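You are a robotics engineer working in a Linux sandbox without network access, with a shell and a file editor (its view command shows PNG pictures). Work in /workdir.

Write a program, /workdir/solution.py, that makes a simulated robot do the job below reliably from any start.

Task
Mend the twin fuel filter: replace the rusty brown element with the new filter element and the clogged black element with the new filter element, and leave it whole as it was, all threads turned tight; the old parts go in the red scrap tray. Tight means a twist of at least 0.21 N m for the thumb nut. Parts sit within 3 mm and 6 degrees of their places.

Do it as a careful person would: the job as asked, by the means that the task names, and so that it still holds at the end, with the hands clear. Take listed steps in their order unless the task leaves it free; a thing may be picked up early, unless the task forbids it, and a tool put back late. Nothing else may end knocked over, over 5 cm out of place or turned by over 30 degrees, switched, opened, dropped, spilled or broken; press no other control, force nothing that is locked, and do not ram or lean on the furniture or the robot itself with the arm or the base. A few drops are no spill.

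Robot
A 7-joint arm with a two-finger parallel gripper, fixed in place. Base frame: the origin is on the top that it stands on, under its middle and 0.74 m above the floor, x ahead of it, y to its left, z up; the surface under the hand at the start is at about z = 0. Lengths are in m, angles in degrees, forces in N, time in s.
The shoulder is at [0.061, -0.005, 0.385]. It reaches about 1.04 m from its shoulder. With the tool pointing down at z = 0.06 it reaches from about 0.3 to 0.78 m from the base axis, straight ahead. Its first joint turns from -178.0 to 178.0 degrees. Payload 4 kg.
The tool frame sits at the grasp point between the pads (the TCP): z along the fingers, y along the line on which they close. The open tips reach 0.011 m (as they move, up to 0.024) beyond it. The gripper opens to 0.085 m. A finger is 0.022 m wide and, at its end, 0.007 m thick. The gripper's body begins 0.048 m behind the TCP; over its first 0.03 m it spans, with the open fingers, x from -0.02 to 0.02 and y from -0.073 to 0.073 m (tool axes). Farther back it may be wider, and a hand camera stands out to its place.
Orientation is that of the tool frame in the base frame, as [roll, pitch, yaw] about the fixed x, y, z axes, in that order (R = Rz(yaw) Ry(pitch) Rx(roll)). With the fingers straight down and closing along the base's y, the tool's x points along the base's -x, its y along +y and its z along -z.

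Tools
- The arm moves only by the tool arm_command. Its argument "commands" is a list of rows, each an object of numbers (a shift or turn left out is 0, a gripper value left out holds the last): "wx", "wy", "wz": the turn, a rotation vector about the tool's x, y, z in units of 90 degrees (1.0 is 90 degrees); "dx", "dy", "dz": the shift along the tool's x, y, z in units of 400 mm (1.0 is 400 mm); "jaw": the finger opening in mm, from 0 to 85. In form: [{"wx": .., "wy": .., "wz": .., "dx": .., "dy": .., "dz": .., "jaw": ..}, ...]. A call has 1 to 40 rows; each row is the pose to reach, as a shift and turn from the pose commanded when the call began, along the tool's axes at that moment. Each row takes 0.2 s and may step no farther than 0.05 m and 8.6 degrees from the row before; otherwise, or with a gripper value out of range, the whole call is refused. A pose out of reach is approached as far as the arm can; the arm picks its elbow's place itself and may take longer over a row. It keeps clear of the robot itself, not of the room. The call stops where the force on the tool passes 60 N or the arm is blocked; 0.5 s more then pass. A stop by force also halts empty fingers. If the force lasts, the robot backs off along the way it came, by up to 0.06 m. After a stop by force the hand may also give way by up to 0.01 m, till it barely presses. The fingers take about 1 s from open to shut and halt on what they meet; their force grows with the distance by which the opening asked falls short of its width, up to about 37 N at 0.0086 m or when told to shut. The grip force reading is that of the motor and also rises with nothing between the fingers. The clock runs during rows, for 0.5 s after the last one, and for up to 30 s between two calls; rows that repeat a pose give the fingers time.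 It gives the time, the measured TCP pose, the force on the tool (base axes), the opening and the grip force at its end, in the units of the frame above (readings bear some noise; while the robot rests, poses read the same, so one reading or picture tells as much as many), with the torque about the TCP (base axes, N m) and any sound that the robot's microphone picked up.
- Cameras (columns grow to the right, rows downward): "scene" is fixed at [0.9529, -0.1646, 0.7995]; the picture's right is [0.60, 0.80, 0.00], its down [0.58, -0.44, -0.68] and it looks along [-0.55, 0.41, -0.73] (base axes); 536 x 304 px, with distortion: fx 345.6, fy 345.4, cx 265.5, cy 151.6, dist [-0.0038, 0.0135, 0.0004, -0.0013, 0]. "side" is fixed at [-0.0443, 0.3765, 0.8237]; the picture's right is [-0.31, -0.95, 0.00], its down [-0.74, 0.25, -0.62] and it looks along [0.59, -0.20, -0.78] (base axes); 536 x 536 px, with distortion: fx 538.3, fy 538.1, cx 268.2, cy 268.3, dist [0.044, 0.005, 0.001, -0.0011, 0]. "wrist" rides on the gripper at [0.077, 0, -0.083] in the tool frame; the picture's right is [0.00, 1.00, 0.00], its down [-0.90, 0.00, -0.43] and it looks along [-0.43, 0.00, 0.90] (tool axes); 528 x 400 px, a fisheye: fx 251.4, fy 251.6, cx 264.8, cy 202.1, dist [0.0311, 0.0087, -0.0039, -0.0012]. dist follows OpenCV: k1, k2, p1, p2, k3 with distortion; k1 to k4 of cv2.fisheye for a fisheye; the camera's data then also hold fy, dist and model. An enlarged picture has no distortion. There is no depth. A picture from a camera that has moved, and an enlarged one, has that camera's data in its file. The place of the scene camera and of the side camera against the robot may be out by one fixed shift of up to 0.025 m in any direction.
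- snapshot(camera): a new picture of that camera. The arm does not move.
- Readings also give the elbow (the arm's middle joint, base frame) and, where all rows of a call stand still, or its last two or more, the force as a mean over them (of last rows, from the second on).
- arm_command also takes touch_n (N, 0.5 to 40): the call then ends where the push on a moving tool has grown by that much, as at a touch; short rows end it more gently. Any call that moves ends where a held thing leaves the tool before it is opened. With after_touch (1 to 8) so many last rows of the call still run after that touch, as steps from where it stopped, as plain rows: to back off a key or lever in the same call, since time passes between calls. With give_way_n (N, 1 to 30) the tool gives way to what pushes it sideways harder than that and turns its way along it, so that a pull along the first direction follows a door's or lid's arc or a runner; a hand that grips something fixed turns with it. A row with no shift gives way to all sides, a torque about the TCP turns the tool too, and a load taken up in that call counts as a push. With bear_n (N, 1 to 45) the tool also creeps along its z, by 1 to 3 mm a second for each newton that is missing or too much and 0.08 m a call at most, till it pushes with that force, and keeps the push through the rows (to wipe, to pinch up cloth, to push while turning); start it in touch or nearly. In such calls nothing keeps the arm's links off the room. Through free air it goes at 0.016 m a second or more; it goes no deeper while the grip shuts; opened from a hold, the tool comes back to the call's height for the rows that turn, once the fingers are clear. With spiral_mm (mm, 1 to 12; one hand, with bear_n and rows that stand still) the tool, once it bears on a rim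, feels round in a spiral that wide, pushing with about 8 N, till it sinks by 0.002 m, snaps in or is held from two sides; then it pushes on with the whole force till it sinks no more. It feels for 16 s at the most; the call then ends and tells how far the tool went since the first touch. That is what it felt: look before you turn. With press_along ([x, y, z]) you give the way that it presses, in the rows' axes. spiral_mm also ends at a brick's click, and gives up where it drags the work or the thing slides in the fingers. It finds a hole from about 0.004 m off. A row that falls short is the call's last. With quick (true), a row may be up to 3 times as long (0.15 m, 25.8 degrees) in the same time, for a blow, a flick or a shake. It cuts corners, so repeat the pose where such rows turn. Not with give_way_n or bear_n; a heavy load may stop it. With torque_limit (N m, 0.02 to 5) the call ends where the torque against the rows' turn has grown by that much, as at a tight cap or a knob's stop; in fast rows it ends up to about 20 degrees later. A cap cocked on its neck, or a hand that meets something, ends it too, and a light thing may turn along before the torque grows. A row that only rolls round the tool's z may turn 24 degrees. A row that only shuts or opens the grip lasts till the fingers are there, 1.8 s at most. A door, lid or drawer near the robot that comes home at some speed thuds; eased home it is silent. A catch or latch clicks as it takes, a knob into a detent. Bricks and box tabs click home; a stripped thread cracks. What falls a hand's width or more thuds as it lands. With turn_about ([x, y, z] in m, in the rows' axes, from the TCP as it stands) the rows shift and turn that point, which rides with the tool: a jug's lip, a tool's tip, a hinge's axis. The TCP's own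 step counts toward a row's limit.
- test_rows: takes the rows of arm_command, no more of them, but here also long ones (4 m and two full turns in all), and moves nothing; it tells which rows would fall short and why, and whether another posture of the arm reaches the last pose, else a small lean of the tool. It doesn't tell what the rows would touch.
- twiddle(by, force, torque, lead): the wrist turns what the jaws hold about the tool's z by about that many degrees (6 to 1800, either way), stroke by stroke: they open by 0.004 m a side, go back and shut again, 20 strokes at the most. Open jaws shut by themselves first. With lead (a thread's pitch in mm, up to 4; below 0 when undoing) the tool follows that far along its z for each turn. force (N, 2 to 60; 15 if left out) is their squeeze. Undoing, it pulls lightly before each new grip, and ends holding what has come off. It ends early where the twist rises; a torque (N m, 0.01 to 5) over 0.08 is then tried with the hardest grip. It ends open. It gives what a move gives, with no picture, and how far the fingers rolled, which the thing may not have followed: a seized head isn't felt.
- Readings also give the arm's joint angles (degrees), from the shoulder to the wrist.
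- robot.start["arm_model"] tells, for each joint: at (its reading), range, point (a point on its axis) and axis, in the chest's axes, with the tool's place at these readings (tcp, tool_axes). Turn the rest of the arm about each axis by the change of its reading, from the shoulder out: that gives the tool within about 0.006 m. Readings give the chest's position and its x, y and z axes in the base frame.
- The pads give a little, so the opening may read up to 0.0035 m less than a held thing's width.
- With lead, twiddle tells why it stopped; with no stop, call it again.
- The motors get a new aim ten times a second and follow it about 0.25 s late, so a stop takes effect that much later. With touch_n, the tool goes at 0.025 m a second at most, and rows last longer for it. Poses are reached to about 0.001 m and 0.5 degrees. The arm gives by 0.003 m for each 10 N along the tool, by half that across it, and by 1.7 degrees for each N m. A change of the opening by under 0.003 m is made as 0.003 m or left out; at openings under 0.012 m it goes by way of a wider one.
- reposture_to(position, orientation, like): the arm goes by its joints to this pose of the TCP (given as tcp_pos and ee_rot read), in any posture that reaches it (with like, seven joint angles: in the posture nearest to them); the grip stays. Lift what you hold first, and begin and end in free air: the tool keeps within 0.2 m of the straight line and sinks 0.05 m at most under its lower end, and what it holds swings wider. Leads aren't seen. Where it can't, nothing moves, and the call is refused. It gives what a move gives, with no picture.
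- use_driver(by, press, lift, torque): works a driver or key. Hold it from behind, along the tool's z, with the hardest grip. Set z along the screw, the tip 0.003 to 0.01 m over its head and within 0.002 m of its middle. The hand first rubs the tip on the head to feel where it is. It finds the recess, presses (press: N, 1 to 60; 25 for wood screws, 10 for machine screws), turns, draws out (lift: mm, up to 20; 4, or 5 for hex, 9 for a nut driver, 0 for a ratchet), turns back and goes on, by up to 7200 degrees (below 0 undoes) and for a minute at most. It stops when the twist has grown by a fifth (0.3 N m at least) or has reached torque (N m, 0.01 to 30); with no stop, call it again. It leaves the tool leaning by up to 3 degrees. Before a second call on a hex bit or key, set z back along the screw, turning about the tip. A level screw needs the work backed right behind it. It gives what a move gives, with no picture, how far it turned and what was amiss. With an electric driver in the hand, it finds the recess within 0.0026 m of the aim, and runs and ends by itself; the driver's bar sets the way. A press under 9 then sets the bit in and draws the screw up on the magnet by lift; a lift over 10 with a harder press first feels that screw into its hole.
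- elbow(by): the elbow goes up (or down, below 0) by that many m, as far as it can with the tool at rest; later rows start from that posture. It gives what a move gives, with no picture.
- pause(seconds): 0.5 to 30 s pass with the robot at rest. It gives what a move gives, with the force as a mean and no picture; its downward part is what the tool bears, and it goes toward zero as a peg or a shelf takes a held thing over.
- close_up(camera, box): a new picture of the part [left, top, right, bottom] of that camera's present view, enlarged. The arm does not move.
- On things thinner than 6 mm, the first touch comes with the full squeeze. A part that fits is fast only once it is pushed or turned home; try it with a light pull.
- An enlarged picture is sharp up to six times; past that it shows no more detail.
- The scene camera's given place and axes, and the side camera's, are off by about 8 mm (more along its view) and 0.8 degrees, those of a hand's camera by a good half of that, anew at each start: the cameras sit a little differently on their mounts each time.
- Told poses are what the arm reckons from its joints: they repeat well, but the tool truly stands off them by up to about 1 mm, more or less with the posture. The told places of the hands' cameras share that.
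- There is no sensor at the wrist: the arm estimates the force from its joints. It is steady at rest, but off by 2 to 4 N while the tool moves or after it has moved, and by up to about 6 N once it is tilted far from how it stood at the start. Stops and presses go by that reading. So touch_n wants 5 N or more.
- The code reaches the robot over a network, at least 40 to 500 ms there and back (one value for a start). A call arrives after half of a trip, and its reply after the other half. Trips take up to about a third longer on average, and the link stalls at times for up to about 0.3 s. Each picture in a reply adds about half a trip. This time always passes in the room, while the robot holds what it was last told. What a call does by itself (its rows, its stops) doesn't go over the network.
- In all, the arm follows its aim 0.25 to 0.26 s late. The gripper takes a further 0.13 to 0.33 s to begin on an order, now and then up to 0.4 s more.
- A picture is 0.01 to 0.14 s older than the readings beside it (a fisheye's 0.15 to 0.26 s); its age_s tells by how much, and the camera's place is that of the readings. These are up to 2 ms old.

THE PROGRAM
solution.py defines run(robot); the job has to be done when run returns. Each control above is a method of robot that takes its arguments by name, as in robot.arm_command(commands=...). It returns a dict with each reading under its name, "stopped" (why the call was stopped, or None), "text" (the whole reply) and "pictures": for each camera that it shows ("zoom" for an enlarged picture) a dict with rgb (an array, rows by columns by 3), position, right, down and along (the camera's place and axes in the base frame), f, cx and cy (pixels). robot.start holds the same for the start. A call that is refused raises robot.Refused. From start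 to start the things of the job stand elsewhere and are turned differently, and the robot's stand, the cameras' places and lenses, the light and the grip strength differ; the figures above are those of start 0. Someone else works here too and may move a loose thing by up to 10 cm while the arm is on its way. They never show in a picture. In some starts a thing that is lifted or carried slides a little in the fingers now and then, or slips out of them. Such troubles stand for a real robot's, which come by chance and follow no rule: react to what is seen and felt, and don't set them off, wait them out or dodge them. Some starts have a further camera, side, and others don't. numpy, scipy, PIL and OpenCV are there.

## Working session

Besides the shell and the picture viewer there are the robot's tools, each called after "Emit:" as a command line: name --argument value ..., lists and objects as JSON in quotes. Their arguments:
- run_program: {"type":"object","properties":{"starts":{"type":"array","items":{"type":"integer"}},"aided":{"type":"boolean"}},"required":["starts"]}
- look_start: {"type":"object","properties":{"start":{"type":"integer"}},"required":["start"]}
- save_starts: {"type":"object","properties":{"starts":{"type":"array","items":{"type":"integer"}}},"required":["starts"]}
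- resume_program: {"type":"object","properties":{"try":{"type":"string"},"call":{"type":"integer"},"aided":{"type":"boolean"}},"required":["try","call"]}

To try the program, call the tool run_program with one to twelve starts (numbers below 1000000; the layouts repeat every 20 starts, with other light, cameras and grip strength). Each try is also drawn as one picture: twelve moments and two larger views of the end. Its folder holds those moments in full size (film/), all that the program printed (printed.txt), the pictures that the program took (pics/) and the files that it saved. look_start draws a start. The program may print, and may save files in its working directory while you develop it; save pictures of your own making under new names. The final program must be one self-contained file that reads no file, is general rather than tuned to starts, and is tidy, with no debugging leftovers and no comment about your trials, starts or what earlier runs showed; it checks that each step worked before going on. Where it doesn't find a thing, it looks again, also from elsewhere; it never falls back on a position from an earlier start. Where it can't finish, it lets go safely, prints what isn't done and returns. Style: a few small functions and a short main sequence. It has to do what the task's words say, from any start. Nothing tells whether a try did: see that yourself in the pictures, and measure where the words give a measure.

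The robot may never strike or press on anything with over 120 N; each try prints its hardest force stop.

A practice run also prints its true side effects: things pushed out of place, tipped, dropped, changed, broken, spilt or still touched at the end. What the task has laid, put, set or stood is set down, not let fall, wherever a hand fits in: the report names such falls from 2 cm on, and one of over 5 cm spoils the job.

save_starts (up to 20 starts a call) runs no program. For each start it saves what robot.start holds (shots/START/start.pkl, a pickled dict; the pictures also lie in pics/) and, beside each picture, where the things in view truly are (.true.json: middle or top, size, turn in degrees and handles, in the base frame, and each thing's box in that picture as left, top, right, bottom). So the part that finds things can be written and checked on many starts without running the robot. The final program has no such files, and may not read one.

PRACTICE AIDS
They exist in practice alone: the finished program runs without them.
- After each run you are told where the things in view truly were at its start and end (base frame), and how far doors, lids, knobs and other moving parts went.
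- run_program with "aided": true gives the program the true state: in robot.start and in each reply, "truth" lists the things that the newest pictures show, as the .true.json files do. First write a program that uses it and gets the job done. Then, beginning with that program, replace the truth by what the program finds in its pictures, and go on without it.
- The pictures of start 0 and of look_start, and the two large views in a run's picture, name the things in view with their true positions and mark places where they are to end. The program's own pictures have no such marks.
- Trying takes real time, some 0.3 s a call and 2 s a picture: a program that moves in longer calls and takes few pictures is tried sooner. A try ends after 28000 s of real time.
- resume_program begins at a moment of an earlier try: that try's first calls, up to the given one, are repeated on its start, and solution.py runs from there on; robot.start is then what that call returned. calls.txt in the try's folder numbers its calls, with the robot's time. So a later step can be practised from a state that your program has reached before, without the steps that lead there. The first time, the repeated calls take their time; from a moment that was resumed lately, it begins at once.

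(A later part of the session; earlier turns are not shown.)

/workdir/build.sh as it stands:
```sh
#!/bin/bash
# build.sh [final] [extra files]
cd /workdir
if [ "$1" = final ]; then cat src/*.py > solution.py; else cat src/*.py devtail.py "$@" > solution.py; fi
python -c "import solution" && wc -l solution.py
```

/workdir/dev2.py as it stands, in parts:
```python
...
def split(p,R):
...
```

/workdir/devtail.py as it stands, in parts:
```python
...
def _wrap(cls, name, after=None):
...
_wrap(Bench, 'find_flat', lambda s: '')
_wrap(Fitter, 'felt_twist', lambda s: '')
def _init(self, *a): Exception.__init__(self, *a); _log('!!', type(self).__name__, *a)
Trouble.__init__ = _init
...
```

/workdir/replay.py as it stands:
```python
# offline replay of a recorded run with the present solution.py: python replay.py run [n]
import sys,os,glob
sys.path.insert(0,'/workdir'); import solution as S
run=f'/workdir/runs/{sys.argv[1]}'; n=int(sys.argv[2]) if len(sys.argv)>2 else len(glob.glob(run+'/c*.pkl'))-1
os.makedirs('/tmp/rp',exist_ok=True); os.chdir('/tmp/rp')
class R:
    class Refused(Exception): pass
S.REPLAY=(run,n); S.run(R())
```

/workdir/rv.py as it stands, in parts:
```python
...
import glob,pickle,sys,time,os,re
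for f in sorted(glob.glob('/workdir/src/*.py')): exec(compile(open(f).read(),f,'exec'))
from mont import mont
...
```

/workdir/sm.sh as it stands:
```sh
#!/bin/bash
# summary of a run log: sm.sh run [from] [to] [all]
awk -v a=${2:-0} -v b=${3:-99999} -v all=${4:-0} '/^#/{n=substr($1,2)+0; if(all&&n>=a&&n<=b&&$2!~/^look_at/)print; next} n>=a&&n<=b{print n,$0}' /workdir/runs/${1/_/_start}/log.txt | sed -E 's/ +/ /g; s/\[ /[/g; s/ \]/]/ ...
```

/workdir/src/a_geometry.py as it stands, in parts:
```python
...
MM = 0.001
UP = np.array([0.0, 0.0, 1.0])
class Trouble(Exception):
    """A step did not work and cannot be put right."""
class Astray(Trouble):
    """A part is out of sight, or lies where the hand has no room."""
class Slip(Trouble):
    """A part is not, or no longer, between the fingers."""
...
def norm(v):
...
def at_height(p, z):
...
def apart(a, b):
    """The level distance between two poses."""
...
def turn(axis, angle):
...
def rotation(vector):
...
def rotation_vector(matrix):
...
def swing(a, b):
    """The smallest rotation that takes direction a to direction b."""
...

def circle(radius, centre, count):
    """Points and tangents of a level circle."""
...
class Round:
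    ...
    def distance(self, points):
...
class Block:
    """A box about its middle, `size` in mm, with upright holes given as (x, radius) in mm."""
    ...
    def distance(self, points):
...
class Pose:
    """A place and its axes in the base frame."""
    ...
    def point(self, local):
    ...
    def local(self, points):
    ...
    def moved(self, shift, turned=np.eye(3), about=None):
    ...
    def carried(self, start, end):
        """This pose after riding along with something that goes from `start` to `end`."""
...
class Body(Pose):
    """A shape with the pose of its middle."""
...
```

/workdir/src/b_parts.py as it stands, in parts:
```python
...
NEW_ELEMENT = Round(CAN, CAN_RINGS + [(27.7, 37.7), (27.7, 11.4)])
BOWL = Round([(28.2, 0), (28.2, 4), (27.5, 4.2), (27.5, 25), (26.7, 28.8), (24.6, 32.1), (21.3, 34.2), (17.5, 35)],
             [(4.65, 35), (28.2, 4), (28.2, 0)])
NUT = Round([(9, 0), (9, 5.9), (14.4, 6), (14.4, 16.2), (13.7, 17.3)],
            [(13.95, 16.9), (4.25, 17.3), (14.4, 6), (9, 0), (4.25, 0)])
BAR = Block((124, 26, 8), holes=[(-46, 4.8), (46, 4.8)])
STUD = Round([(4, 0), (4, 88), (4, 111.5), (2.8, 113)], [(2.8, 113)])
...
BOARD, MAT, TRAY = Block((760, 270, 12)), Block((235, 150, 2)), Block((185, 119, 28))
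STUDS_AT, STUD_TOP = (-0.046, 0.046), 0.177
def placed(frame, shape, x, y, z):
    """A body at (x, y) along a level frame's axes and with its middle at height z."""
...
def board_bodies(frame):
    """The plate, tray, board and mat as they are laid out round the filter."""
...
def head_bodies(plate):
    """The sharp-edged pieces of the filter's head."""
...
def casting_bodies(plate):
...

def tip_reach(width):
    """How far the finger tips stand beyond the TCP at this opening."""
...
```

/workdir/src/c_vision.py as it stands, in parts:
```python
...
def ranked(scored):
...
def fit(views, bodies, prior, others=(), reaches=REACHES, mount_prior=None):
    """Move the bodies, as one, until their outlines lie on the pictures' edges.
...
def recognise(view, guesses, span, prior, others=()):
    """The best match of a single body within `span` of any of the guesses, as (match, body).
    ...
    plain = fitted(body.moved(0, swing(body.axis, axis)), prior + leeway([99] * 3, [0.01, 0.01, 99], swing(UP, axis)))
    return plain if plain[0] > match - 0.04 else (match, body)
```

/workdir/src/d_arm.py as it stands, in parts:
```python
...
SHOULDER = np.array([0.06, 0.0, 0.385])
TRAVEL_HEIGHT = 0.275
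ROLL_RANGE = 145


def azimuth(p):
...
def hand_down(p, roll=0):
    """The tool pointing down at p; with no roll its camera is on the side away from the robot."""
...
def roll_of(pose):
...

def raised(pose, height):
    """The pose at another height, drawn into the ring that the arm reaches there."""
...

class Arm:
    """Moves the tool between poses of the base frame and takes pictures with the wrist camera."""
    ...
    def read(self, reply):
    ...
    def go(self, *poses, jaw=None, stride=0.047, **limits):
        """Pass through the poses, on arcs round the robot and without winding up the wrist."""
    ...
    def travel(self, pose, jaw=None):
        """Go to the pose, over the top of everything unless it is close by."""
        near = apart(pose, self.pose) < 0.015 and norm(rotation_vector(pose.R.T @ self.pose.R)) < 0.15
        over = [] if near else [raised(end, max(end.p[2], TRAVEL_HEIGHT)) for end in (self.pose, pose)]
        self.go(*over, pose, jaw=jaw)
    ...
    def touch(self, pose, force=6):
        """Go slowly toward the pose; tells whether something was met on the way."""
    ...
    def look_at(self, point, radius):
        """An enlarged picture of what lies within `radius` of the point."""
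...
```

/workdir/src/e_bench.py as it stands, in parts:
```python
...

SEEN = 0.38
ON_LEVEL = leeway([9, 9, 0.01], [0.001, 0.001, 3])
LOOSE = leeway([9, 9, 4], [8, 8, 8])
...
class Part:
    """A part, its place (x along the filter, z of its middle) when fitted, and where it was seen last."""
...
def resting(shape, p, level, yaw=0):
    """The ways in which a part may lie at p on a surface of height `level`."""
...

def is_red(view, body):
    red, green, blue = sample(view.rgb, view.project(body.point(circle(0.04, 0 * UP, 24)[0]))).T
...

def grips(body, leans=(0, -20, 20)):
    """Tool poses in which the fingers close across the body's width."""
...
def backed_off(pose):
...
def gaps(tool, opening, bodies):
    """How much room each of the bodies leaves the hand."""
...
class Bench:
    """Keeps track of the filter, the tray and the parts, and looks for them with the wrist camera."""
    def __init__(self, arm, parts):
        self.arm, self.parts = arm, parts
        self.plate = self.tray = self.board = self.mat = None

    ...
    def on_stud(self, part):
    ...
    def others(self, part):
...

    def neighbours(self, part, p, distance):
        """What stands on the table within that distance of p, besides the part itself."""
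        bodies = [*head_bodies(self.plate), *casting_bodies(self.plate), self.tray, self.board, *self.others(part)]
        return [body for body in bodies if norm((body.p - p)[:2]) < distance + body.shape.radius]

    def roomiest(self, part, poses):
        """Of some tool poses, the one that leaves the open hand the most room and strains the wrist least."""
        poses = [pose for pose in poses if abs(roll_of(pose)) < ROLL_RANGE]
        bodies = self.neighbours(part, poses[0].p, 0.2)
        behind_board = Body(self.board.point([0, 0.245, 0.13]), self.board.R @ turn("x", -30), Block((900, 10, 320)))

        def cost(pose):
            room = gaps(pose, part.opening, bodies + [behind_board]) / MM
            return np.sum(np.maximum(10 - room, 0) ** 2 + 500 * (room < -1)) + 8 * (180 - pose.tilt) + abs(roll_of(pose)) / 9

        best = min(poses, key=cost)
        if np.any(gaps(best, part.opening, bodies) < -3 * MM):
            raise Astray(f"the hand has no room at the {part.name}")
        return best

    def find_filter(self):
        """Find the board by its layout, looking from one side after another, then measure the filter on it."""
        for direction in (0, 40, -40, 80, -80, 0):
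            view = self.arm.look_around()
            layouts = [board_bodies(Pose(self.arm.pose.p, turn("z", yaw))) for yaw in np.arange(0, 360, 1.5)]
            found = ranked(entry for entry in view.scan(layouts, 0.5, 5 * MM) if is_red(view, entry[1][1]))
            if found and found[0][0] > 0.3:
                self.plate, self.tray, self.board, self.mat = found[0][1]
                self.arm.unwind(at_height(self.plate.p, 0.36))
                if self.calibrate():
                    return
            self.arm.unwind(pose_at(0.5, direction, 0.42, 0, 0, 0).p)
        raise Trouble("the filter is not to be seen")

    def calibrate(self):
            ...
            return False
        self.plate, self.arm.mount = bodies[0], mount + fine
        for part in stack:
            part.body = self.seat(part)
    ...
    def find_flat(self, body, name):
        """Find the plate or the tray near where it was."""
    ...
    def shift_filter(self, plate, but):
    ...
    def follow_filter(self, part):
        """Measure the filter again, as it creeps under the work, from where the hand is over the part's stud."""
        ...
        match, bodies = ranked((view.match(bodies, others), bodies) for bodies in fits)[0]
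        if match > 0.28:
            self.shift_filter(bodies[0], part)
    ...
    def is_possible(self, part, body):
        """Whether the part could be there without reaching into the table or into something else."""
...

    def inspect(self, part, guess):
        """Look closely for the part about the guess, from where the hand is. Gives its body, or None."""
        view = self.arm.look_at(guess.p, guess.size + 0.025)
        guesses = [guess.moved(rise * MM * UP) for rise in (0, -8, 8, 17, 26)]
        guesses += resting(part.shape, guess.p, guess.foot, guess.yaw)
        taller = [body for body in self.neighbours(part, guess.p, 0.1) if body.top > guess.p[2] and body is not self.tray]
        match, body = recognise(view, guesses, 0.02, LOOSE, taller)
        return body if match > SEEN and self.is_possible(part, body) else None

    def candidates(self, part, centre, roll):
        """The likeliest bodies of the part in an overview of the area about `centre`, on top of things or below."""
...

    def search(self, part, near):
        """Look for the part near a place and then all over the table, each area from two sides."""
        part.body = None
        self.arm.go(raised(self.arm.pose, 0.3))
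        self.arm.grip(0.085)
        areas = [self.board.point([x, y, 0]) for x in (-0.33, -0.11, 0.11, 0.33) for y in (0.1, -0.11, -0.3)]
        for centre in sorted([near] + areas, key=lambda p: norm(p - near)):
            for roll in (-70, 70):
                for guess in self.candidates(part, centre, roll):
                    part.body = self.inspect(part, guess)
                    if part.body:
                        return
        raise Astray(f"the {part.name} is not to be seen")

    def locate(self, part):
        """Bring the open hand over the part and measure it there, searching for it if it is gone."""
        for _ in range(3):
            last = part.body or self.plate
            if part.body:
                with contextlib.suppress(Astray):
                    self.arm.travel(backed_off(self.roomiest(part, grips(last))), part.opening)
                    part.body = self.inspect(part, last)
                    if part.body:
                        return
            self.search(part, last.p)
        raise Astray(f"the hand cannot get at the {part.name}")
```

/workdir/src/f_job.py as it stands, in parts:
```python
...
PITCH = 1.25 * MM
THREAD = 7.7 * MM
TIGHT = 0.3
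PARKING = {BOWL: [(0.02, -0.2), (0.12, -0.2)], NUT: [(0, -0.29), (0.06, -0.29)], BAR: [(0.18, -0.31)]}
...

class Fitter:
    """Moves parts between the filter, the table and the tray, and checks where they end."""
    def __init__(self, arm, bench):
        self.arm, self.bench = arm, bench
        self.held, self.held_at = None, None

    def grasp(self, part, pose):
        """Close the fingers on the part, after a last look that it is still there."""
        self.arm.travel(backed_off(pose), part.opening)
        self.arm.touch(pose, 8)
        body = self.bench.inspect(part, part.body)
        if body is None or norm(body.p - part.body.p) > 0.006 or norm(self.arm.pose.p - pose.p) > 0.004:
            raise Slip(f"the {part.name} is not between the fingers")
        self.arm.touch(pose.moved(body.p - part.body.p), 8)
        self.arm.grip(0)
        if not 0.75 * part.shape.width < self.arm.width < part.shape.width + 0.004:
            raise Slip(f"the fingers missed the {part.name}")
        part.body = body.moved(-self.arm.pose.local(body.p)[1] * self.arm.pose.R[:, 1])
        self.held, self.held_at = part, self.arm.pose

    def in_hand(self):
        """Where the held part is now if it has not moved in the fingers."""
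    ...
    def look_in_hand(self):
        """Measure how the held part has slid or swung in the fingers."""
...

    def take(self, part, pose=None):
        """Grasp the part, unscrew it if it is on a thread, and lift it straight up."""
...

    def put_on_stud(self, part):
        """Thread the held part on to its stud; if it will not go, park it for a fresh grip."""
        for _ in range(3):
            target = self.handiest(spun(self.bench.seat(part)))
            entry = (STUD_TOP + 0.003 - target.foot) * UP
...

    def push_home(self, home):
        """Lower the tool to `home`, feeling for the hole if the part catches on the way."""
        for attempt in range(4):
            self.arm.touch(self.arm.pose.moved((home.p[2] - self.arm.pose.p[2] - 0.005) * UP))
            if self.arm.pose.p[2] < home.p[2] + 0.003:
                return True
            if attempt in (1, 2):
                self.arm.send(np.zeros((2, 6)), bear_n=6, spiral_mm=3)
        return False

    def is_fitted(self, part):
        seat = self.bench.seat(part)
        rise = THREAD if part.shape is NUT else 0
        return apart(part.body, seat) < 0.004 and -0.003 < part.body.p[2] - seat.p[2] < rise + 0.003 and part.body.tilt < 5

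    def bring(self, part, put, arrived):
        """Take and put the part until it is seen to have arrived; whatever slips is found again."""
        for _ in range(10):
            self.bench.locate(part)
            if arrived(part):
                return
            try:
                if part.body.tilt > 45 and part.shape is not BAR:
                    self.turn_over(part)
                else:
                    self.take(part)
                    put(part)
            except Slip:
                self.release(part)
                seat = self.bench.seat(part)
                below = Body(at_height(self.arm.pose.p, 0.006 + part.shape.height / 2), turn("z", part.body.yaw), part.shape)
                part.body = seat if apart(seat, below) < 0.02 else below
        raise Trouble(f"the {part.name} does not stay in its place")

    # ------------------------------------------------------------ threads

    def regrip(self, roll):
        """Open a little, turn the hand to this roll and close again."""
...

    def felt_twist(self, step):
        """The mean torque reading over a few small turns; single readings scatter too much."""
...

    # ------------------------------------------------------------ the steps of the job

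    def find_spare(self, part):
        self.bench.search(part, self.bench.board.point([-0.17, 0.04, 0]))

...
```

View /workdir/my/a1.png

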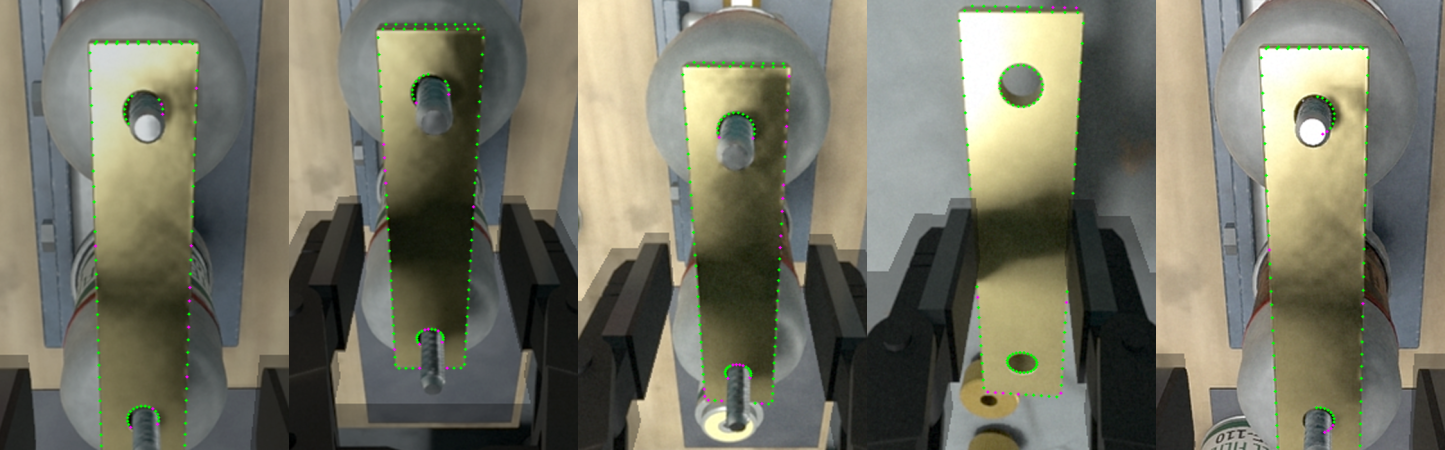

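```bash
cd /workdir && cp -r src /tmp/src_v1 && python - <<'E'
def sub(p,a,b,new):
    s=open(p).read(); i=s.index(a); j=s.index(b,i) if b else len(s)
    open(p,'w').write(s[:i]+new+s[j:])
def rep(p,a,b):
    s=open(p).read(); assert a in s,(p,a); open(p,'w').write(s.replace(a,b))
rep('src/b_parts.py',"Block((124, 26, 8),","Block((123.6, 25.6, 7.6),")
rep('src/b_parts.py',"(28.2, 4), (28.2, 0)])","(28.2, 4), (28.2, 0), (22.8, 0)])")
rep('src/c_vision.py',"match - 0.04","match - 0.06")
p='src/d_arm.py'
rep(p,"ROLL_RANGE = 145\n","ROLL_RANGE = 145\nHAND_LENGTH, WRIST_NEAREST, WRIST_FARTHEST = 0.31, 0.235, 0.732\n")
sub(p,"def raised(","class Arm:",'''def wrist_of(pose):
    return pose.p - HAND_LENGTH * pose.axis - SHOULDER


def reachable(pose):
    wrist = wrist_of(pose)
    return norm(wrist[:2]) > WRIST_NEAREST and norm(wrist) < WRIST_FARTHEST and abs(roll_of(pose)) < ROLL_RANGE


def raised(pose, height):
    """The pose at another height, drawn into the ring that the arm reaches there."""
    pose = replace(pose, p=at_height(pose.p, height))
    wrist = wrist_of(pose)
    reach = np.clip(norm(wrist[:2]), WRIST_NEAREST + 0.025, np.sqrt((WRIST_FARTHEST - 0.012) ** 2 - wrist[2] ** 2))
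    return pose.moved(at_height(wrist, 0) * (reach / norm(wrist[:2]) - 1))


''')
p='src/e_bench.py'
rep(p,"SEEN = 0.38","SEEN, CERTAIN = 0.36, 0.5")
rep(p,"leans=(0, -20, 20)","leans=(0, -20, 20, 40)")
rep(p,'''def is_red(''','''def laid(body, p):
    """The body on a level surface at p: upright, on its side or upside down, whichever is nearest."""
    axis = at_height(body.axis, 0) if 45 < body.tilt < 135 else np.sign(body.axis[2]) * UP
    body = body.moved(p - body.p, swing(body.axis, axis))
    return body.moved((p[2] - body.foot) * UP)


def spun(body, step=15):
    return [body.moved(0, turn("z", a)) for a in range(0, 360, step)]


def is_red(''')
sub(p,"    def neighbours(self","    def find_filter(self",'''    def neighbours(self, part, p, distance):
        """What stands on the table within that distance of p, besides the part itself."""
        bodies = [*head_bodies(self.plate), *casting_bodies(self.plate), self.tray, self.board, *self.others(part)]
        return [body for body in bodies if body.distance(at_height(p, body.p[2])) < distance]

    def spots(self, places):
        """Points on the board or on the table beside it, given in the board's frame."""
        points = [self.board.point([x, y, 0]) for x, y in places]
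        return [at_height(p, self.board.top if self.board.distance(p) < 0 else 0) for p in points]

    def room(self, part, pose):
        """How much room things leave the open hand at this pose; none if the arm cannot get there."""
        if not (reachable(pose) and reachable(backed_off(pose))):
            return np.array([-1.0])
        behind_board = Body(self.board.point([0, 0.245, 0.13]), self.board.R @ turn("x", -30), Block((900, 10, 320)))
        bodies = [body for body in self.neighbours(part, pose.p, 0.2) if body is not self.tray]
        return gaps(pose, part.opening, [*bodies, *tray_walls(self.tray), behind_board])

    def roomiest(self, part, poses):
        """Of some tool poses, the one that leaves the open hand the most room and strains the wrist least."""
        best, least = None, np.inf
        for strain, pose in sorted(((8 * (180 - pose.tilt) + abs(roll_of(pose)) / 9, pose) for pose in poses),
                                   key=lambda entry: entry[0]):
            if strain < least:
                room = self.room(part, pose) / MM
                cost = strain + np.sum(np.maximum(10 - room, 0) ** 2 + 500 * (room < -1))
                if cost < least and room.min() > -3:
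                    best, least = pose, cost
        if best is None:
            raise Astray(f"the hand has no room at the {part.name}")
        return best

''')
rep(p,"self.plate = self.tray = self.board = self.mat = None","self.plate = self.tray = self.board = None")
rep(p,"self.plate, self.tray, self.board, self.mat = found[0][1]","self.plate = found[0][1][0]")
rep(p,"        self.plate, self.arm.mount = bodies[0], mount + fine\n","        self.arm.mount = mount + fine\n        self.plate, self.tray, self.board, _ = board_bodies(bodies[0])\n")
rep(p,"match > 0.28","match > 0.32")
sub(p,"    def inspect(self","    def candidates(self",'''    def inspect(self, part, guess):
        """Look closely for the part about the guess, from where the hand is. Gives (match, body)."""
        view = self.arm.look_at(guess.p, guess.size + 0.025)
        guesses = [guess.moved(rise * MM * UP) for rise in (0, -8, 8, 17, 26)]
        guesses += resting(part.shape, guess.p, guess.foot, guess.yaw)
        taller = [body for body in self.neighbours(part, guess.p, 0.1) if body.top > guess.p[2] and body is not self.tray]
        match, body = recognise(view, guesses, 0.02, LOOSE, taller)
        return match * self.is_possible(part, body), body

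''')
sub(p,"    def search(self",None,'''    def search(self, part, near):
        """Look for the part near a place and then all over the table, each area from two sides."""
        self.arm.go(raised(self.arm.pose, 0.3))
        self.arm.grip(0.085)
        areas, found = [self.board.point([x, y, 0]) for x in (-0.36, -0.12, 0.12, 0.36) for y in (0.1, -0.11, -0.3)], []
        for centre in sorted([near] + areas, key=lambda p: norm(p - near)):
            for roll in (-70, 70):
                for guess in self.candidates(part, centre, roll):
                    found = ranked([*found, self.inspect(part, guess)])
                    if found[0][0] > CERTAIN:
                        return found[0][1]
        if not found or found[0][0] < SEEN:
            raise Astray(f"the {part.name} is not to be seen")
        return found[0][1]

    def locate(self, part):
        """Bring the open hand over the part and measure it there, searching for it if it is gone."""
        for _ in range(4):
            guess = part.body = part.body or self.search(part, self.arm.pose.p)
            self.arm.travel(backed_off(self.roomiest(part, grips(guess))), part.opening)
            match, body = self.inspect(part, guess)
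            if match > SEEN:
                part.body = body
                return
            if self.on_stud(part) and not self.follow_filter(part):
                self.shift_filter(self.find_flat(self.plate, "filter"), None)
            else:
                part.body = None
        raise Astray(f"the {part.name} is not to be seen from close by")
''')
rep('src/b_parts.py','''def tip_reach(''','''def tray_walls(tray):
    long, short = Block((190, 3, 28)), Block((3, 125, 28))
    return [placed(tray, shape, side * x, side * y, tray.p[2])
            for shape, x, y in ((long, 0, 0.061), (short, 0.0935, 0)) for side in (-1, 1)]


def tip_reach(''')
p='src/f_job.py'
sub(p,"TIGHT = 0.3","class Fitter:",'''FIRM_TWIST = 0.42
PARKING = {BOWL: [(-0.04, -0.18), (0.05, -0.18)], NUT: [(0.16, -0.085), (0.22, -0.085)], BAR: [(0.17, -0.21)]}
FREE_PLACES = [(x, y) for y in (-0.2, -0.28) for x in (0.05, -0.05, 0.15, -0.13, 0.25, 0.33)]
TRAY_PLACES = [(-0.056, 0.023), (-0.014, -0.023), (-0.056, -0.023), (-0.014, 0.023), (0.02, 0), (0.055, 0)]


''')
rep(p,"self.held, self.held_at = None, None\n","self.held, self.held_at, self.blocked = None, None, []\n")
sub(p,"        self.arm.touch(pose, 8)\n","        part.body = body.moved(-self",'''        self.arm.touch(pose, 8)
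        match, body = self.bench.inspect(part, part.body)
        if match < SEEN or norm(body.p - part.body.p) > 0.006 or norm(self.arm.pose.p - pose.p) > 0.004:
            self.blocked.append(pose)
            raise Slip(f"the {part.name} is not between the fingers")
        self.arm.touch(pose.moved(body.p - part.body.p), 8)
        self.arm.grip(0)
        if not 0.75 * part.shape.width < self.arm.width < part.shape.width + 0.004:
            self.blocked.append(pose)
            raise Slip(f"the fingers missed the {part.name}")
''')
sub(p,"    def take(self","    def put_on_stud(self",'''    def untried_grips(self, part):
        """The grips at the part, without those that are like one that has failed lately."""
        poses = list(grips(part.body))
        return [pose for pose in poses if not any(is_near(pose, failed, 25) for failed in self.blocked[-3:])] or poses

    def take(self, part, pose=None):
        """Grasp the part, unscrew it if it is on a thread, and lift it straight up."""
        self.grasp(part, pose or self.bench.roomiest(part, self.untried_grips(part)))
        if part.shape is NUT and self.bench.on_stud(part):
            self.unscrew(part)
        clear = STUD_TOP + 0.01 - self.in_hand().foot if self.bench.on_stud(part) else 0.06
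        self.arm.go(self.arm.pose.moved(clear * UP), stride=0.02)
        self.in_hand()

    def lower(self, target):
        """Lower the held part to the target and let go. If it bears on something else, lift it again."""
        self.look_in_hand()
        above, pose = self.arm.pose, self.tool_for(target)
        self.arm.go(replace(pose, p=at_height(pose.p, above.p[2])))
        for force in (6, 9):
            self.arm.touch(pose.moved(-0.014 * UP), force)
            if self.in_hand().foot < target.foot + 0.006:
                self.release(self.held)
                return True
        self.arm.go(above)
        return False

    def set_down(self, spots, suits=bool):
        """Set the held part down on the first of the spots that is free, turned in a way that suits."""
        part = self.held
        for spot in 2 * spots:
            if all(other.distance(at_height(spot, other.p[2])) > part.shape.radius + 0.002 for other in self.bench.others(part)):
                with contextlib.suppress(Astray):
                    target = self.handiest(list(filter(suits, spun(laid(self.in_hand(), spot)))))
                    self.arm.travel(self.tool_for(target).moved(0.06 * UP))
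                    if self.lower(target):
                        return
        raise Trouble(f"there is no free place for the {part.name}")

    def park(self, part):
        self.set_down(self.bench.spots(PARKING.get(part.shape, []) + FREE_PLACES))

    def is_parked(self, part):
        clear = all(body.distance(part.body.p) > 0.03 for body in (self.bench.plate, self.bench.tray))
        return clear and part.body.tilt < 10 and part.body.foot < 0.02

    def put_in_tray(self, part):
        self.set_down([self.bench.tray.point([x, y, -0.01]) for x, y in TRAY_PLACES])

    def is_in_tray(self, part):
        inside = np.abs(self.bench.tray.local(part.body.p))[:2] < TRAY.half[:2] - part.shape.radius + 0.005
        return inside.all() and part.body.p[2] < 0.051

    def quarter_turns(self, part, body):
        """The grips with which the hand can tip the body toward upright where it lies, each with the outcome."""
        for grip in sorted(grips(body, [-30]), key=lambda pose: abs(roll_of(pose))):
            tipped = laid(body.moved(0, rotation(np.pi / 2 * grip.R[:, 1])), at_height(body.p, body.foot))
            if tipped.tilt < body.tilt - 45 and all(
                    self.bench.room(part, pose).min() > 0.004 for pose in (grip, grip.carried(body, tipped))):
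                yield grip, tipped

    def turn_over(self, part):
        """Give a fallen part a quarter turn toward upright, or lay it where the hand has room for that."""
        grip, tipped = next(self.quarter_turns(part, part.body), (None, None))
        if grip and not self.bench.neighbours(part, part.body.p, part.body.size + 0.005):
            self.take(part, grip)
            self.arm.go(self.tool_for(tipped).moved(0.04 * UP))
            if not self.lower(tipped):
                self.park(part)
        else:
            self.take(part)
            self.set_down(self.bench.spots(FREE_PLACES), lambda body: any(self.quarter_turns(part, body)))

''')
rep(p,"spun(self.bench.seat(part)))","spun(self.bench.seat(part), 180 if part.shape is BAR else 15))")
sub(p,"    def push_home(self","    # ------------------------------------------------------------ threads",'''    def push_home(self, home):
        """Lower the tool until the part bears at `home`, feeling for the hole if it catches on the way."""
        for attempt in range(4):
            bears = self.arm.touch(replace(self.arm.pose, p=at_height(self.arm.pose.p, home.p[2] - 0.007)))
            if self.arm.pose.p[2] < home.p[2] + 0.003:
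                return bears
            if attempt in (1, 2):
                self.arm.send(np.zeros((2, 6)), bear_n=6, spiral_mm=3)
        return False

    def is_fitted(self, part):
        seat = self.bench.seat(part)
        rise = THREAD if part.shape is NUT else 0
        return apart(part.body, seat) < 0.004 and -0.006 < part.body.p[2] - seat.p[2] < rise + 0.003 and part.body.tilt < 6

    def bring(self, part, put, arrived):
        """Take and put the part until it is seen to have arrived. What falls is found and put properly again."""
        fallen = False
        for _ in range(16):
            self.bench.locate(part)
            if arrived(part) and not fallen:
                return
            try:
                if part.body.tilt > 45 and part.shape is not BAR:
                    self.turn_over(part)
                else:
                    self.take(part)
                    put(part)
                fallen = False
            except Slip:
                if self.held:
                    seat, fallen = self.bench.seat(part), True
                    part.body = seat if apart(seat, self.arm.pose) < 0.02 else None
                self.release(part)
        raise Trouble(f"the {part.name} does not stay in its place")

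''')
sub(p,"    def felt_twist(self","    # ------------------------------------------------------------ the steps",'''    def feel_round(self, angle, steps):
        """Turn in small steps and give the torque reading after each."""
        for _ in range(steps):
            self.arm.roll(angle / steps)
            yield self.arm.twist

    def turn_tight(self):
        """Turn the nut on in small steps until two readings show a firm twist; single readings scatter."""
        firm = 0
        for _ in range(9):
            self.arm.grip(NUT.width + 0.01)
            self.arm.roll(roll_of(self.arm.pose) - ROLL_RANGE)
            idle = np.mean(list(self.feel_round(20, 6)))
            self.arm.grip(0)
            for twist in self.feel_round(2 * ROLL_RANGE - 20, 27):
                firm += twist - idle > FIRM_TWIST
                if firm == 2:
                    return True
        return False

    def tighten(self, nut):
        """Run the nut down its thread and tighten it, until it both feels tight and is seen to be home."""
        for _ in range(3):
            self.fit(nut)
            tight = False
            with contextlib.suppress(Slip):
                self.grasp(nut, hand_down(next(grips(replace(nut.body, R=np.eye(3)))).p, roll_of(self.arm.pose)))
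                self.held = None
                for _ in range(7 if nut.body.p[2] - nut.z > THREAD - 0.002 else 0):
                    self.regrip(ROLL_RANGE)
                    if self.arm.roll(2 * ROLL_RANGE, PITCH, torque_limit=0.5):
                        break
                tight = self.turn_tight()
            self.release(nut)
            nut.body = self.bench.seat(nut)
            self.bench.follow_filter(nut)
            self.bench.locate(nut)
            if tight and self.is_fitted(nut) and nut.body.p[2] < nut.z + 0.0025:
                return
        raise Trouble(f"the {nut.name} does not come tight")

''')
rep(p,"        self.bench.search(part, self.bench.board.point([-0.17, 0.04, 0]))","        part.body = self.bench.search(part, self.bench.board.point([-0.17, 0.06, 0]))")
p='src/d_arm.py'
rep(p,'''        near = apart(pose, self.pose) < 0.015 and norm(rotation_vector(pose.R.T @ self.pose.R)) < 0.15
        over = [] if near else''','''        over = [] if is_near(pose, self.pose, 9) else''')
rep('src/a_geometry.py','''def circle(''','''def is_near(a, b, angle):
    """Whether two poses stand over about the same spot and differ by less than that angle."""
    return apart(a, b) < 0.015 and np.degrees(norm(rotation_vector(a.R.T @ b.R))) < angle


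def circle(''')
rep('devtail.py',"_wrap(Fitter, 'felt_twist', lambda s: '')\n","")
E
cat > x_drop.py <<'E'
# dev only: let parts fall at random moments of a carry to practise the recovery
_send = Arm.send
_D = {'rng': None, 'left': 4}
def send(self, steps, jaw=None, **limits):
    if _D['rng'] is None: _D['rng'] = np.random.default_rng(int(self.lens.f * 1e4) + SEED)
    f = _sys._getframe(1); names = []
    while f: names.append(f.f_code.co_name); f = f.f_back
    if 'travel' in names and ('set_down' in names or 'put_on_stud' in names) and 'turn_over' not in names and 'withdraw' not in names and _D['left'] and _D['rng'].random() < PDROP:
        _D['left'] -= 1
        k = int(_D['rng'].integers(0, len(steps)))
        keys, units = ("dx", "dy", "dz", "wx", "wy", "wz"), np.repeat([0.4, np.pi / 2], 3)
        rows = [dict(zip(keys, (s / units).tolist()), **({'jaw': self.width * 1000 + 6} if i >= k else {})) for i, s in enumerate(steps[:k + 4])]
        self.read(self.robot.arm_command(commands=rows)); self.aim = self.pose
        self.robot.pause(seconds=1)
        raise Slip('DEV DROP')
    return _send(self, steps, jaw, **limits)
Arm.send = send
send.__code__ = send.__code__.replace(co_name='send')
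SEED, PDROP = 1, 0.4
E
cat > x_notight.py <<'E'
Fitter.tighten = Fitter.fit
E
./build.sh x_drop.py x_notight.py; python replay.py 012_start4 62 | tail -1; tail -3 /tmp/rp/log.txt | cut -c1-200
```

```text
1294 solution.py
CRASH AssertionError((62, 'close_up', 'pause'))
                                                                 ^^^^^^^^^^^^^^^^^^
AssertionError: (62, 'close_up', 'pause')
END
```

```bash
cd /workdir && cat > ed.py <<'E'
def sub(p,a,b,new):
    p=P.get(p,p); s=open(p).read(); i=s.index(a); j=s.index(b,i) if b else len(s)
    open(p,'w').write(s[:i]+new+s[j:])
def rep(p,a,b):
    p=P.get(p,p); s=open(p).read(); assert a in s,(p,a); open(p,'w').write(s.replace(a,b))
import glob
P={f.split('/')[-1][0]:f for f in glob.glob('/workdir/src/*.py')}
E
python - <<'E'
from ed import *
sub('f',"    def quarter_turns(self","    def put_on_stud(self",'''    def quarter_turns(self, part, body):
        """The grips with which the hand can tip the body toward upright where it lies, each with the outcome."""
        if self.bench.neighbours(part, body.p, body.size + 0.005):
            return
        for grip in sorted(grips(body, [-30]), key=lambda pose: abs(roll_of(pose))):
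            tipped = laid(body.moved(0, rotation(np.pi / 2 * grip.R[:, 1])), at_height(body.p, 0))
            if tipped.tilt < body.tilt - 45 and all(
                    self.bench.room(part, pose).min() > 0.005 for pose in (grip, grip.carried(body, tipped))):
                yield grip, tipped

    def turn_over(self, part):
        """Give a fallen part a quarter turn toward upright, or lay it where the hand has room for that."""
        grip, tipped = next(self.quarter_turns(part, part.body), (None, None))
        elsewhere = [spot for spot in self.bench.spots(FREE_PLACES) if norm(spot - part.body.p) > 0.05]
        self.take(part, grip)
        if grip:
            self.arm.go(self.tool_for(tipped).moved(0.04 * UP))
        if not (grip and self.lower(tipped)):
            self.set_down(elsewhere, lambda body: any(self.quarter_turns(part, body)))

''')
E
cat > t12.py <<'E'
from rv import *
for C,yaw in (((.38,.205),0),((.48,.255),0),((.38,.255),0),((.4843,-.1238),-45)):
    b=Bench(None,[]); b.plate,b.tray,b.board,_=board_bodies(Pose(np.r_[C,0],turn('z',yaw))); f=Fitter(None,b)
    for sh,pl in PARKING.items():
        for s in b.spots(pl): b.parts.append(Part('x',sh,0,0,laid(Body(s,turn('z',azimuth(s)),sh),s)))
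    print(C,[round(float(norm((p.body.p-SHOULDER)[:2])),2) for p in b.parts])
    for sh in (NUT,BOWL,NEW_ELEMENT):
        part=Part('y',sh,0,0); t0=time.time(); out=[]
        for s in b.spots(FREE_PLACES):
            out.append(len(list(f.quarter_turns(part,laid(Body(s,turn('y',180),sh),s)))))
        out2=[sum(any(f.quarter_turns(part,x)) for x in spun(laid(Body(s,turn('y',90),sh),s))) for s in b.spots(FREE_PLACES)]
        print(out,out2,round(time.time()-t0))
E
python t12.py
```

```text
(0.38, 0.205) [0.29, 0.38, 0.51, 0.56, 0.49]
[0, 0, 0, 3, 0, 2, 5, 3, 10, 3, 8, 2] [0, 0, 0, 2, 0, 1, 5, 3, 7, 3, 8, 1] 1
[0, 0, 0, 2, 0, 2, 10, 8, 12, 4, 8, 2] [0, 0, 0, 5, 0, 2, 6, 5, 13, 4, 8, 1] 1
[0, 0, 0, 5, 0, 2, 13, 10, 14, 6, 8, 2] [0, 0, 0, 5, 0, 2, 13, 10, 13, 5, 9, 2] 1
(0.48, 0.255) [0.4, 0.48, 0.62, 0.67, 0.6]
[0, 0, 0, 5, 0, 0, 6, 5, 5, 7, 0, 0] [0, 0, 0, 4, 0, 0, 6, 5, 5, 7, 0, 0] 1
[0, 0, 0, 3, 0, 0, 9, 10, 7, 9, 0, 0] [0, 0, 0, 6, 0, 0, 7, 7, 8, 8, 0, 0] 1
[0, 0, 0, 6, 0, 0, 12, 13, 8, 10, 0, 0] [0, 0, 0, 6, 0, 0, 13, 14, 8, 10, 0, 0] 1
(0.38, 0.255) [0.3, 0.39, 0.52, 0.58, 0.5]
[0, 0, 0, 3, 0, 0, 5, 4, 9, 5, 8, 2] [0, 0, 0, 3, 0, 2, 5, 4, 7, 5, 8, 2] 1
[0, 0, 0, 1, 0, 0, 10, 9, 11, 5, 8, 2] [0, 0, 0, 6, 0, 2, 7, 5, 14, 5, 8, 2] 1
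[0, 0, 0, 4, 0, 0, 13, 10, 14, 6, 8, 2] [0, 0, 0, 6, 0, 2, 14, 9, 14, 5, 8, 2] 1
(0.4843, -0.1238) [0.36, 0.44, 0.57, 0.63, 0.56]
[0, 0, 0, 4, 0, 0, 5, 5, 9, 5, 2, 0] [0, 0, 0, 4, 0, 0, 6, 4, 7, 6, 3, 0] 1
[0, 0, 0, 2, 0, 0, 10, 10, 12, 6, 2, 0] [0, 0, 0, 5, 0, 0, 7, 6, 13, 7, 3, 0] 1
[0, 0, 0, 4, 0, 0, 13, 14, 14, 8, 2, 0] [0, 0, 0, 5, 0, 0, 14, 12, 13, 9, 3, 0] 1
```

```bash
cd /workdir && ./build.sh x_drop.py x_notight.py; python replay.py 012_start4 58 | tail -1
```

```text
1294 solution.py
CRASH AttributeError("'R' object has no attribute 'arm_command'")
```

Emit:
run_program --starts '[21,22,25,28]' --aided true

```text
start 21: the program ran to its end; ended at 595 s after 276 calls; force stops 0; side effects: none; picture: runs/013_start21/film.png
truly, at the start (base frame, m): clamp bar middle [0.48, 0.205, 0.155], turned 0.0 degrees; new filter element middle [0.222, 0.25, 0.044], turned 70.0 degrees; filter bowl middle [0.434, 0.205, 0.134], turned 0.0 degrees; new filter element middle [0.225, 0.377, 0.042], turned -89.0 degrees; filter bowl middle [0.526, 0.205, 0.134], turned 0.0 degrees; thumb nut middle [0.434, 0.205, 0.167], turned 0.0 degrees; thumb nut middle [0.526, 0.205, 0.167], turned 0.0 degrees; rusty brown element middle [0.434, 0.205, 0.094], turned 0.0 degrees; clogged black element middle [0.526, 0.205, 0.094], turned 0.0 degrees; scrap top [0.725, 0.28, 0.016], turned 0.0 degrees
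truly, at the end (base frame, m): clamp bar middle [0.65, 0.036, 0.004], turned 0.0 degrees; new filter element middle [0.222, 0.25, 0.044], turned 70.0 degrees; filter bowl middle [0.442, 0.064, 0.018], turned -95.0 degrees; new filter element middle [0.225, 0.377, 0.042], turned -89.0 degrees; filter bowl middle [0.35, 0.045, 0.018], turned -103.0 degrees; thumb nut middle [0.641, 0.161, 0.021], turned -143.0 degrees; thumb nut middle [0.7, 0.16, 0.021], turned -124.0 degrees; rusty brown element middle [0.434, 0.205, 0.094], turned 0.0 degrees; clogged black element middle [0.526, 0.205, 0.094], turned 0.0 degrees; scrap top [0.725, 0.28, 0.016], turned 0.0 degrees; twin filter head middle [0.48, 0.205, 0.095], turned 0.0 degrees; filter board middle [0.48, 0.245, 0.007], turned 0.0 degrees; red scrap tray middle [0.725, 0.28, 0.026], turned 0.0 degrees
CRASH MemoryError((21675183, 21675183, 3), dtype('float64'))

start 22: the program ran to its end; ended at 547 s after 227 calls; force stops 0; side effects: none; picture: runs/013_start22/film.png
truly, at the start (base frame, m): clamp bar middle [0.484, -0.124, 0.155], turned -45.0 degrees; new filter element middle [0.315, 0.18, 0.042], turned 132.0 degrees; filter bowl middle [0.452, -0.091, 0.134], turned -45.0 degrees; new filter element middle [0.449, 0.108, 0.042], turned -57.0 degrees; filter bowl middle [0.517, -0.156, 0.134], turned -45.0 degrees; thumb nut middle [0.452, -0.091, 0.167], turned -45.0 degrees; thumb nut middle [0.517, -0.156, 0.167], turned -45.0 degrees; rusty brown element middle [0.452, -0.091, 0.094], turned -45.0 degrees; clogged black element middle [0.517, -0.156, 0.094], turned -45.0 degrees; scrap top [0.711, -0.244, 0.016], turned -45.0 degrees; twin filter head middle [0.484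, -0.124, 0.095], turned -45.0 degrees; filter board middle [0.513, -0.096, 0.007], turned -45.0 degrees
truly, at the end (base frame, m): clamp bar middle [0.485, -0.364, 0.004], turned -45.0 degrees; new filter element middle [0.315, 0.18, 0.042], turned 132.0 degrees; filter bowl middle [0.357, -0.194, 0.018], turned 52.0 degrees; new filter element middle [0.449, 0.108, 0.042], turned -57.0 degrees; filter bowl middle [0.279, -0.145, 0.018], turned -43.0 degrees; thumb nut middle [0.568, -0.271, 0.021], turned 118.0 degrees; thumb nut middle [0.609, -0.312, 0.021], turned -170.0 degrees; rusty brown element middle [0.452, -0.092, 0.094], turned -45.0 degrees; clogged black element middle [0.517, -0.157, 0.094], turned -45.0 degrees; scrap top [0.711, -0.244, 0.016], turned -45.0 degrees; twin filter head middle [0.484, -0.125, 0.095], turned -45.0 degrees; filter board middle [0.513, -0.096, 0.007], turned -45.0 degrees; red scrap tray middle [0.711, -0.244, 0.026], turned -45.0 degrees
CRASH MemoryError((26347, 26347, 3), dtype('float64'))

start 25: the program ran to its end; ended at 1708 s after 836 calls; force stops 0; side effects: tf old0 on the floor; tf old0 was dropped, not set down; tf bowl1 was dropped, not set down; tf nut1 was dropped, not set down; tf nut0 was dropped, not set down; picture: runs/013_start25/film.png
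truly, at the start (base frame, m): clamp bar middle [0.484, -0.124, 0.155], turned -45.0 degrees; new filter element middle [0.491, 0.108, 0.042], turned 171.0 degrees; filter bowl middle [0.452, -0.091, 0.134], turned -45.0 degrees; new filter element middle [0.552, -0.017, 0.042], turned 88.0 degrees; filter bowl middle [0.517, -0.156, 0.134], turned -45.0 degrees; thumb nut middle [0.452, -0.091, 0.167], turned -45.0 degrees; thumb nut middle [0.517, -0.156, 0.167], turned -45.0 degrees; rusty brown element middle [0.452, -0.091, 0.094], turned -45.0 degrees; clogged black element middle [0.517, -0.156, 0.094], turned -45.0 degrees; scrap top [0.711, -0.244, 0.016], turned -45.0 degrees; twin filter head middle [0.484, -0.124, 0.095], turned -45.0 degrees; filter board middle [0.513, -0.096, 0.007], turned -45.0 degrees; leaflet middle [0.744, 0.112, 0.133], turned -45.0 degrees
truly, at the end (base frame, m): clamp bar middle [0.483, -0.364, 0.004], turned -46.0 degrees; new filter element middle [0.491, 0.108, 0.042], turned 171.0 degrees; filter bowl middle [0.386, -0.217, 0.018], turned -114.0 degrees; new filter element middle [0.551, -0.017, 0.042], turned 88.0 degrees; filter bowl middle [0.33, -0.165, 0.018], turned -82.0 degrees; thumb nut middle [0.408, -0.271, 0.009], turned 168.0 degrees; thumb nut middle [0.585, -0.207, 0.027], turned -167.0 degrees; rusty brown element middle [-0.912, -0.727, -0.712], turned -68.0 degrees; clogged black element middle [0.511, -0.153, 0.094], turned -46.0 degrees; scrap top [0.711, -0.244, 0.016], turned -45.0 degrees
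Stopped, as the hand has no room at the first old element. Not done: scrap the first old element; scrap the second old element; lay ready the first thumb nut; lay ready the second thumb nut; lay ready the clamp bar; lay ready the first bowl; lay ready the second bowl; fit the first new element; fit the second new element; fit the first bowl; fit the second bowl; fit the clamp bar; tighten the first thumb nut; tighten the second thumb nut; check on the first old element; check on the second old element

start 28: the program ran to its end; ended at 427 s after 183 calls; force stops 0; side effects: none; picture: runs/013_start28/film.png
truly, at the start (base frame, m): clamp bar middle [0.484, -0.124, 0.155], turned -45.0 degrees; new filter element middle [0.33, 0.035, 0.044], turned -52.0 degrees; filter bowl middle [0.452, -0.091, 0.134], turned -45.0 degrees; new filter element middle [0.377, 0.252, 0.038], turned 146.0 degrees; filter bowl middle [0.517, -0.156, 0.134], turned -45.0 degrees; thumb nut middle [0.452, -0.091, 0.167], turned -45.0 degrees; thumb nut middle [0.517, -0.156, 0.167], turned -45.0 degrees; rusty brown element middle [0.452, -0.091, 0.094], turned -45.0 degrees; clogged black element middle [0.517, -0.156, 0.094], turned -45.0 degrees; scrap top [0.711, -0.244, 0.016], turned -45.0 degrees; twin filter head middle [0.484, -0.124, 0.095], turned -45.0 degrees; filter board middle [0.513, -0.096, 0.007], turned -45.0 degrees
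truly, at the end (base frame, m): clamp bar middle [0.485, -0.364, 0.004], turned -45.0 degrees; new filter element middle [0.33, 0.035, 0.044], turned -52.0 degrees; filter bowl middle [0.406, -0.272, 0.028], turned 87.0 degrees; new filter element middle [0.377, 0.252, 0.038], turned 146.0 degrees; filter bowl middle [0.517, -0.156, 0.134], turned -45.0 degrees; thumb nut middle [0.567, -0.269, 0.021], turned -170.0 degrees; thumb nut middle [0.609, -0.311, 0.021], turned -163.0 degrees; rusty brown element middle [0.452, -0.091, 0.094], turned -45.0 degrees; clogged black element middle [0.517, -0.156, 0.094], turned -45.0 degrees; scrap top [0.711, -0.244, 0.016], turned -45.0 degrees; twin filter head middle [0.484, -0.124, 0.095], turned -45.0 degrees; filter board middle [0.513, -0.096, 0.007], turned -45.0 degrees; red scrap tray middle [0.711, -0.244, 0.026], turned -45.0 degrees; leaflet middle [0.768, 0.013, 0.133], turned -45.0 degrees
CRASH MemoryError((229329, 229329, 3), dtype('float64'))
```

```bash
cd /workdir && for s in 21 22 28; do grep -A40 Traceback runs/013_start$s/log.txt | grep -o "in [a-z_]*$" | tr '\n' ' '; echo; done; ./sm.sh 013_28 140 190 | grep -v "cands\|File\|~\|\^" | head -24 | cut -c1-140;  ./sm.sh 013_28 172 183 1 | grep "^#" | cut -c1-190
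```

```text
in run in run in _g in take_off in bring in _g in turn_over in take in grasp in inspect in recognise in recognise in scan in stack 
in run in run in _g in take_off in bring in _g in turn_over in take in grasp in inspect in recognise in recognise in scan in stack 
in run in run in _g in take_off in bring in _g in turn_over in take in grasp in inspect in recognise in recognise in scan in stack 
141 H:lower BAR 0.60 [484.6 -364.2 64.7] t0.2 y-45.1 d[-0.6 0.6 0.] ERR [0.6 0.8 0.7] T t0 y-45.0
147 locate BAR 0.63 [485. -363.6 4.] t0.0 y-44.7 d[0.4 -0.5 -0.1] ERR [-0. 1.4 0.] T t0 y-45.0
147 == take_off first bowl
149 locate BOWL 0.52 [451.2 -90.6 133.] t0.0 y-44.9 d[-0.5 -0.1 -1.] ERR [-0.8 0.4 -1.] T t0 y-45.0
152 grasp BOWL 0.45 [451.5 -90.5 133.7] t0.0 y-45.0 d[0.3 0.1 0.7] ERR [-0.5 0.5 -0.3] T t0 y-45.0
157 !! Slip DEV DROP
159 == search first bowl
164 search BOWL 0.50 [436.4 -368.8 25.5] t91.0 y-179.3 d[3.4 -1.3 -10.6] ERR [1.4 1.2 -2.5] T t90 y88.0
166 locate BOWL 0.52 [435.8 -369.4 27.4] t91.0 y177.8 d[-0.5 -0.6 1.8] ERR [0.8 0.6 -0.6] T t90 y88.0
166 == turn_over first bowl
169 grasp BOWL 0.49 [436.1 -369.2 27.5] t90.0 y-92.1 d[0.2 0.2 0.1] ERR [1.1 0.8 -0.5] T t90 y88.0
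174 H:lower BOWL 0.53 [406.6 -271.1 88.3] t90.0 y-92.1 d[-0.1 0.2 0.2] ERR [0.6 0.9 0.3] T t90 y87.0
180 locate BOWL 0.53 [406.2 -271.1 26.8] t90.0 y-92.0 d[-0.3 -0. -0.5] ERR [0.2 0.9 -1.2] T t90 y87.0
180 == turn_over first bowl
183 Traceback (most recent call last):
183 try: _run(_Proxy(robot,*(REPLAY or ())))
183 action(part)
183 r = f(self,*a,**k)
183 self.bring(part,self.park,self.is_parked)
183 self.turn_over(part)
183 r = f(self,*a,**k)
183 self.take(part,grip)
183 self.grasp(part,pose or self.bench.roomiest(part,self.untried_grips(part)))
183 match,body = self.bench.inspect(part,part.body)
#172 send<go 4 405.4s p[436.5 -369.1 96.2] r[179.9,0.0,-2.4] F[-0.5 -1.1 0.] T-0.18 w54.9 q-30,14
#173 send<go 11 409.2s p[407.2 -271.3 97.1] r[179.9,0.0,-2.4] F[-0.6 -1.8 0.6] T-0.05 w54.9 q-28,1
#175 send<go 1 411.2s p[407.5 -272.7 97.8] r[179.9,0.0,-2.4] F[-1.3 -0.9 -0.6] T-0.06 w54.9 q-28,1
#176 send<go 2 {'touch_n': 6} 414.9s p[407.1 -271.2 36.2] r[179.9,0.0,-2.4] F[-2.5 -0.2 1.1] T-0.23 w54.9 q-23,-4 stopped in row 2: the force on the tool changed by as much as was asked; the
#177 send<grip 1 416.5s p[407.1 -271.2 36.2] r[179.9,0.0,-2.4] F[-2.2 -0.3 0.6] T-0.23 w74.7 q-23,-4
#178 send<go 2 417.8s p[406.9 -271.3 95.9] r[179.9,0.0,-2.4] F[-0.2 0.1 -0.6] T0.01 w74.7 q-28,0
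#179 send<go 1 418.9s p[406.9 -271.1 96.] r[179.9,0.0,-2.4] F[0.2 0.4 -0.9] T0.0 w74.7 q-28,0
#181 send<go 14 423.6s p[446.1 -272.4 84.7] r[-179.8,30.2,-2.1] F[0.2 1.3 1.3] T0.05 w74.7 q-29,3
#182 send<go 2 {'touch_n': 8} 426.8s p[416.7 -271.9 32.] r[-179.8,30.0,-2.1] F[0.5 1.8 1.7] T0.11 w74.7 q-26,1
```

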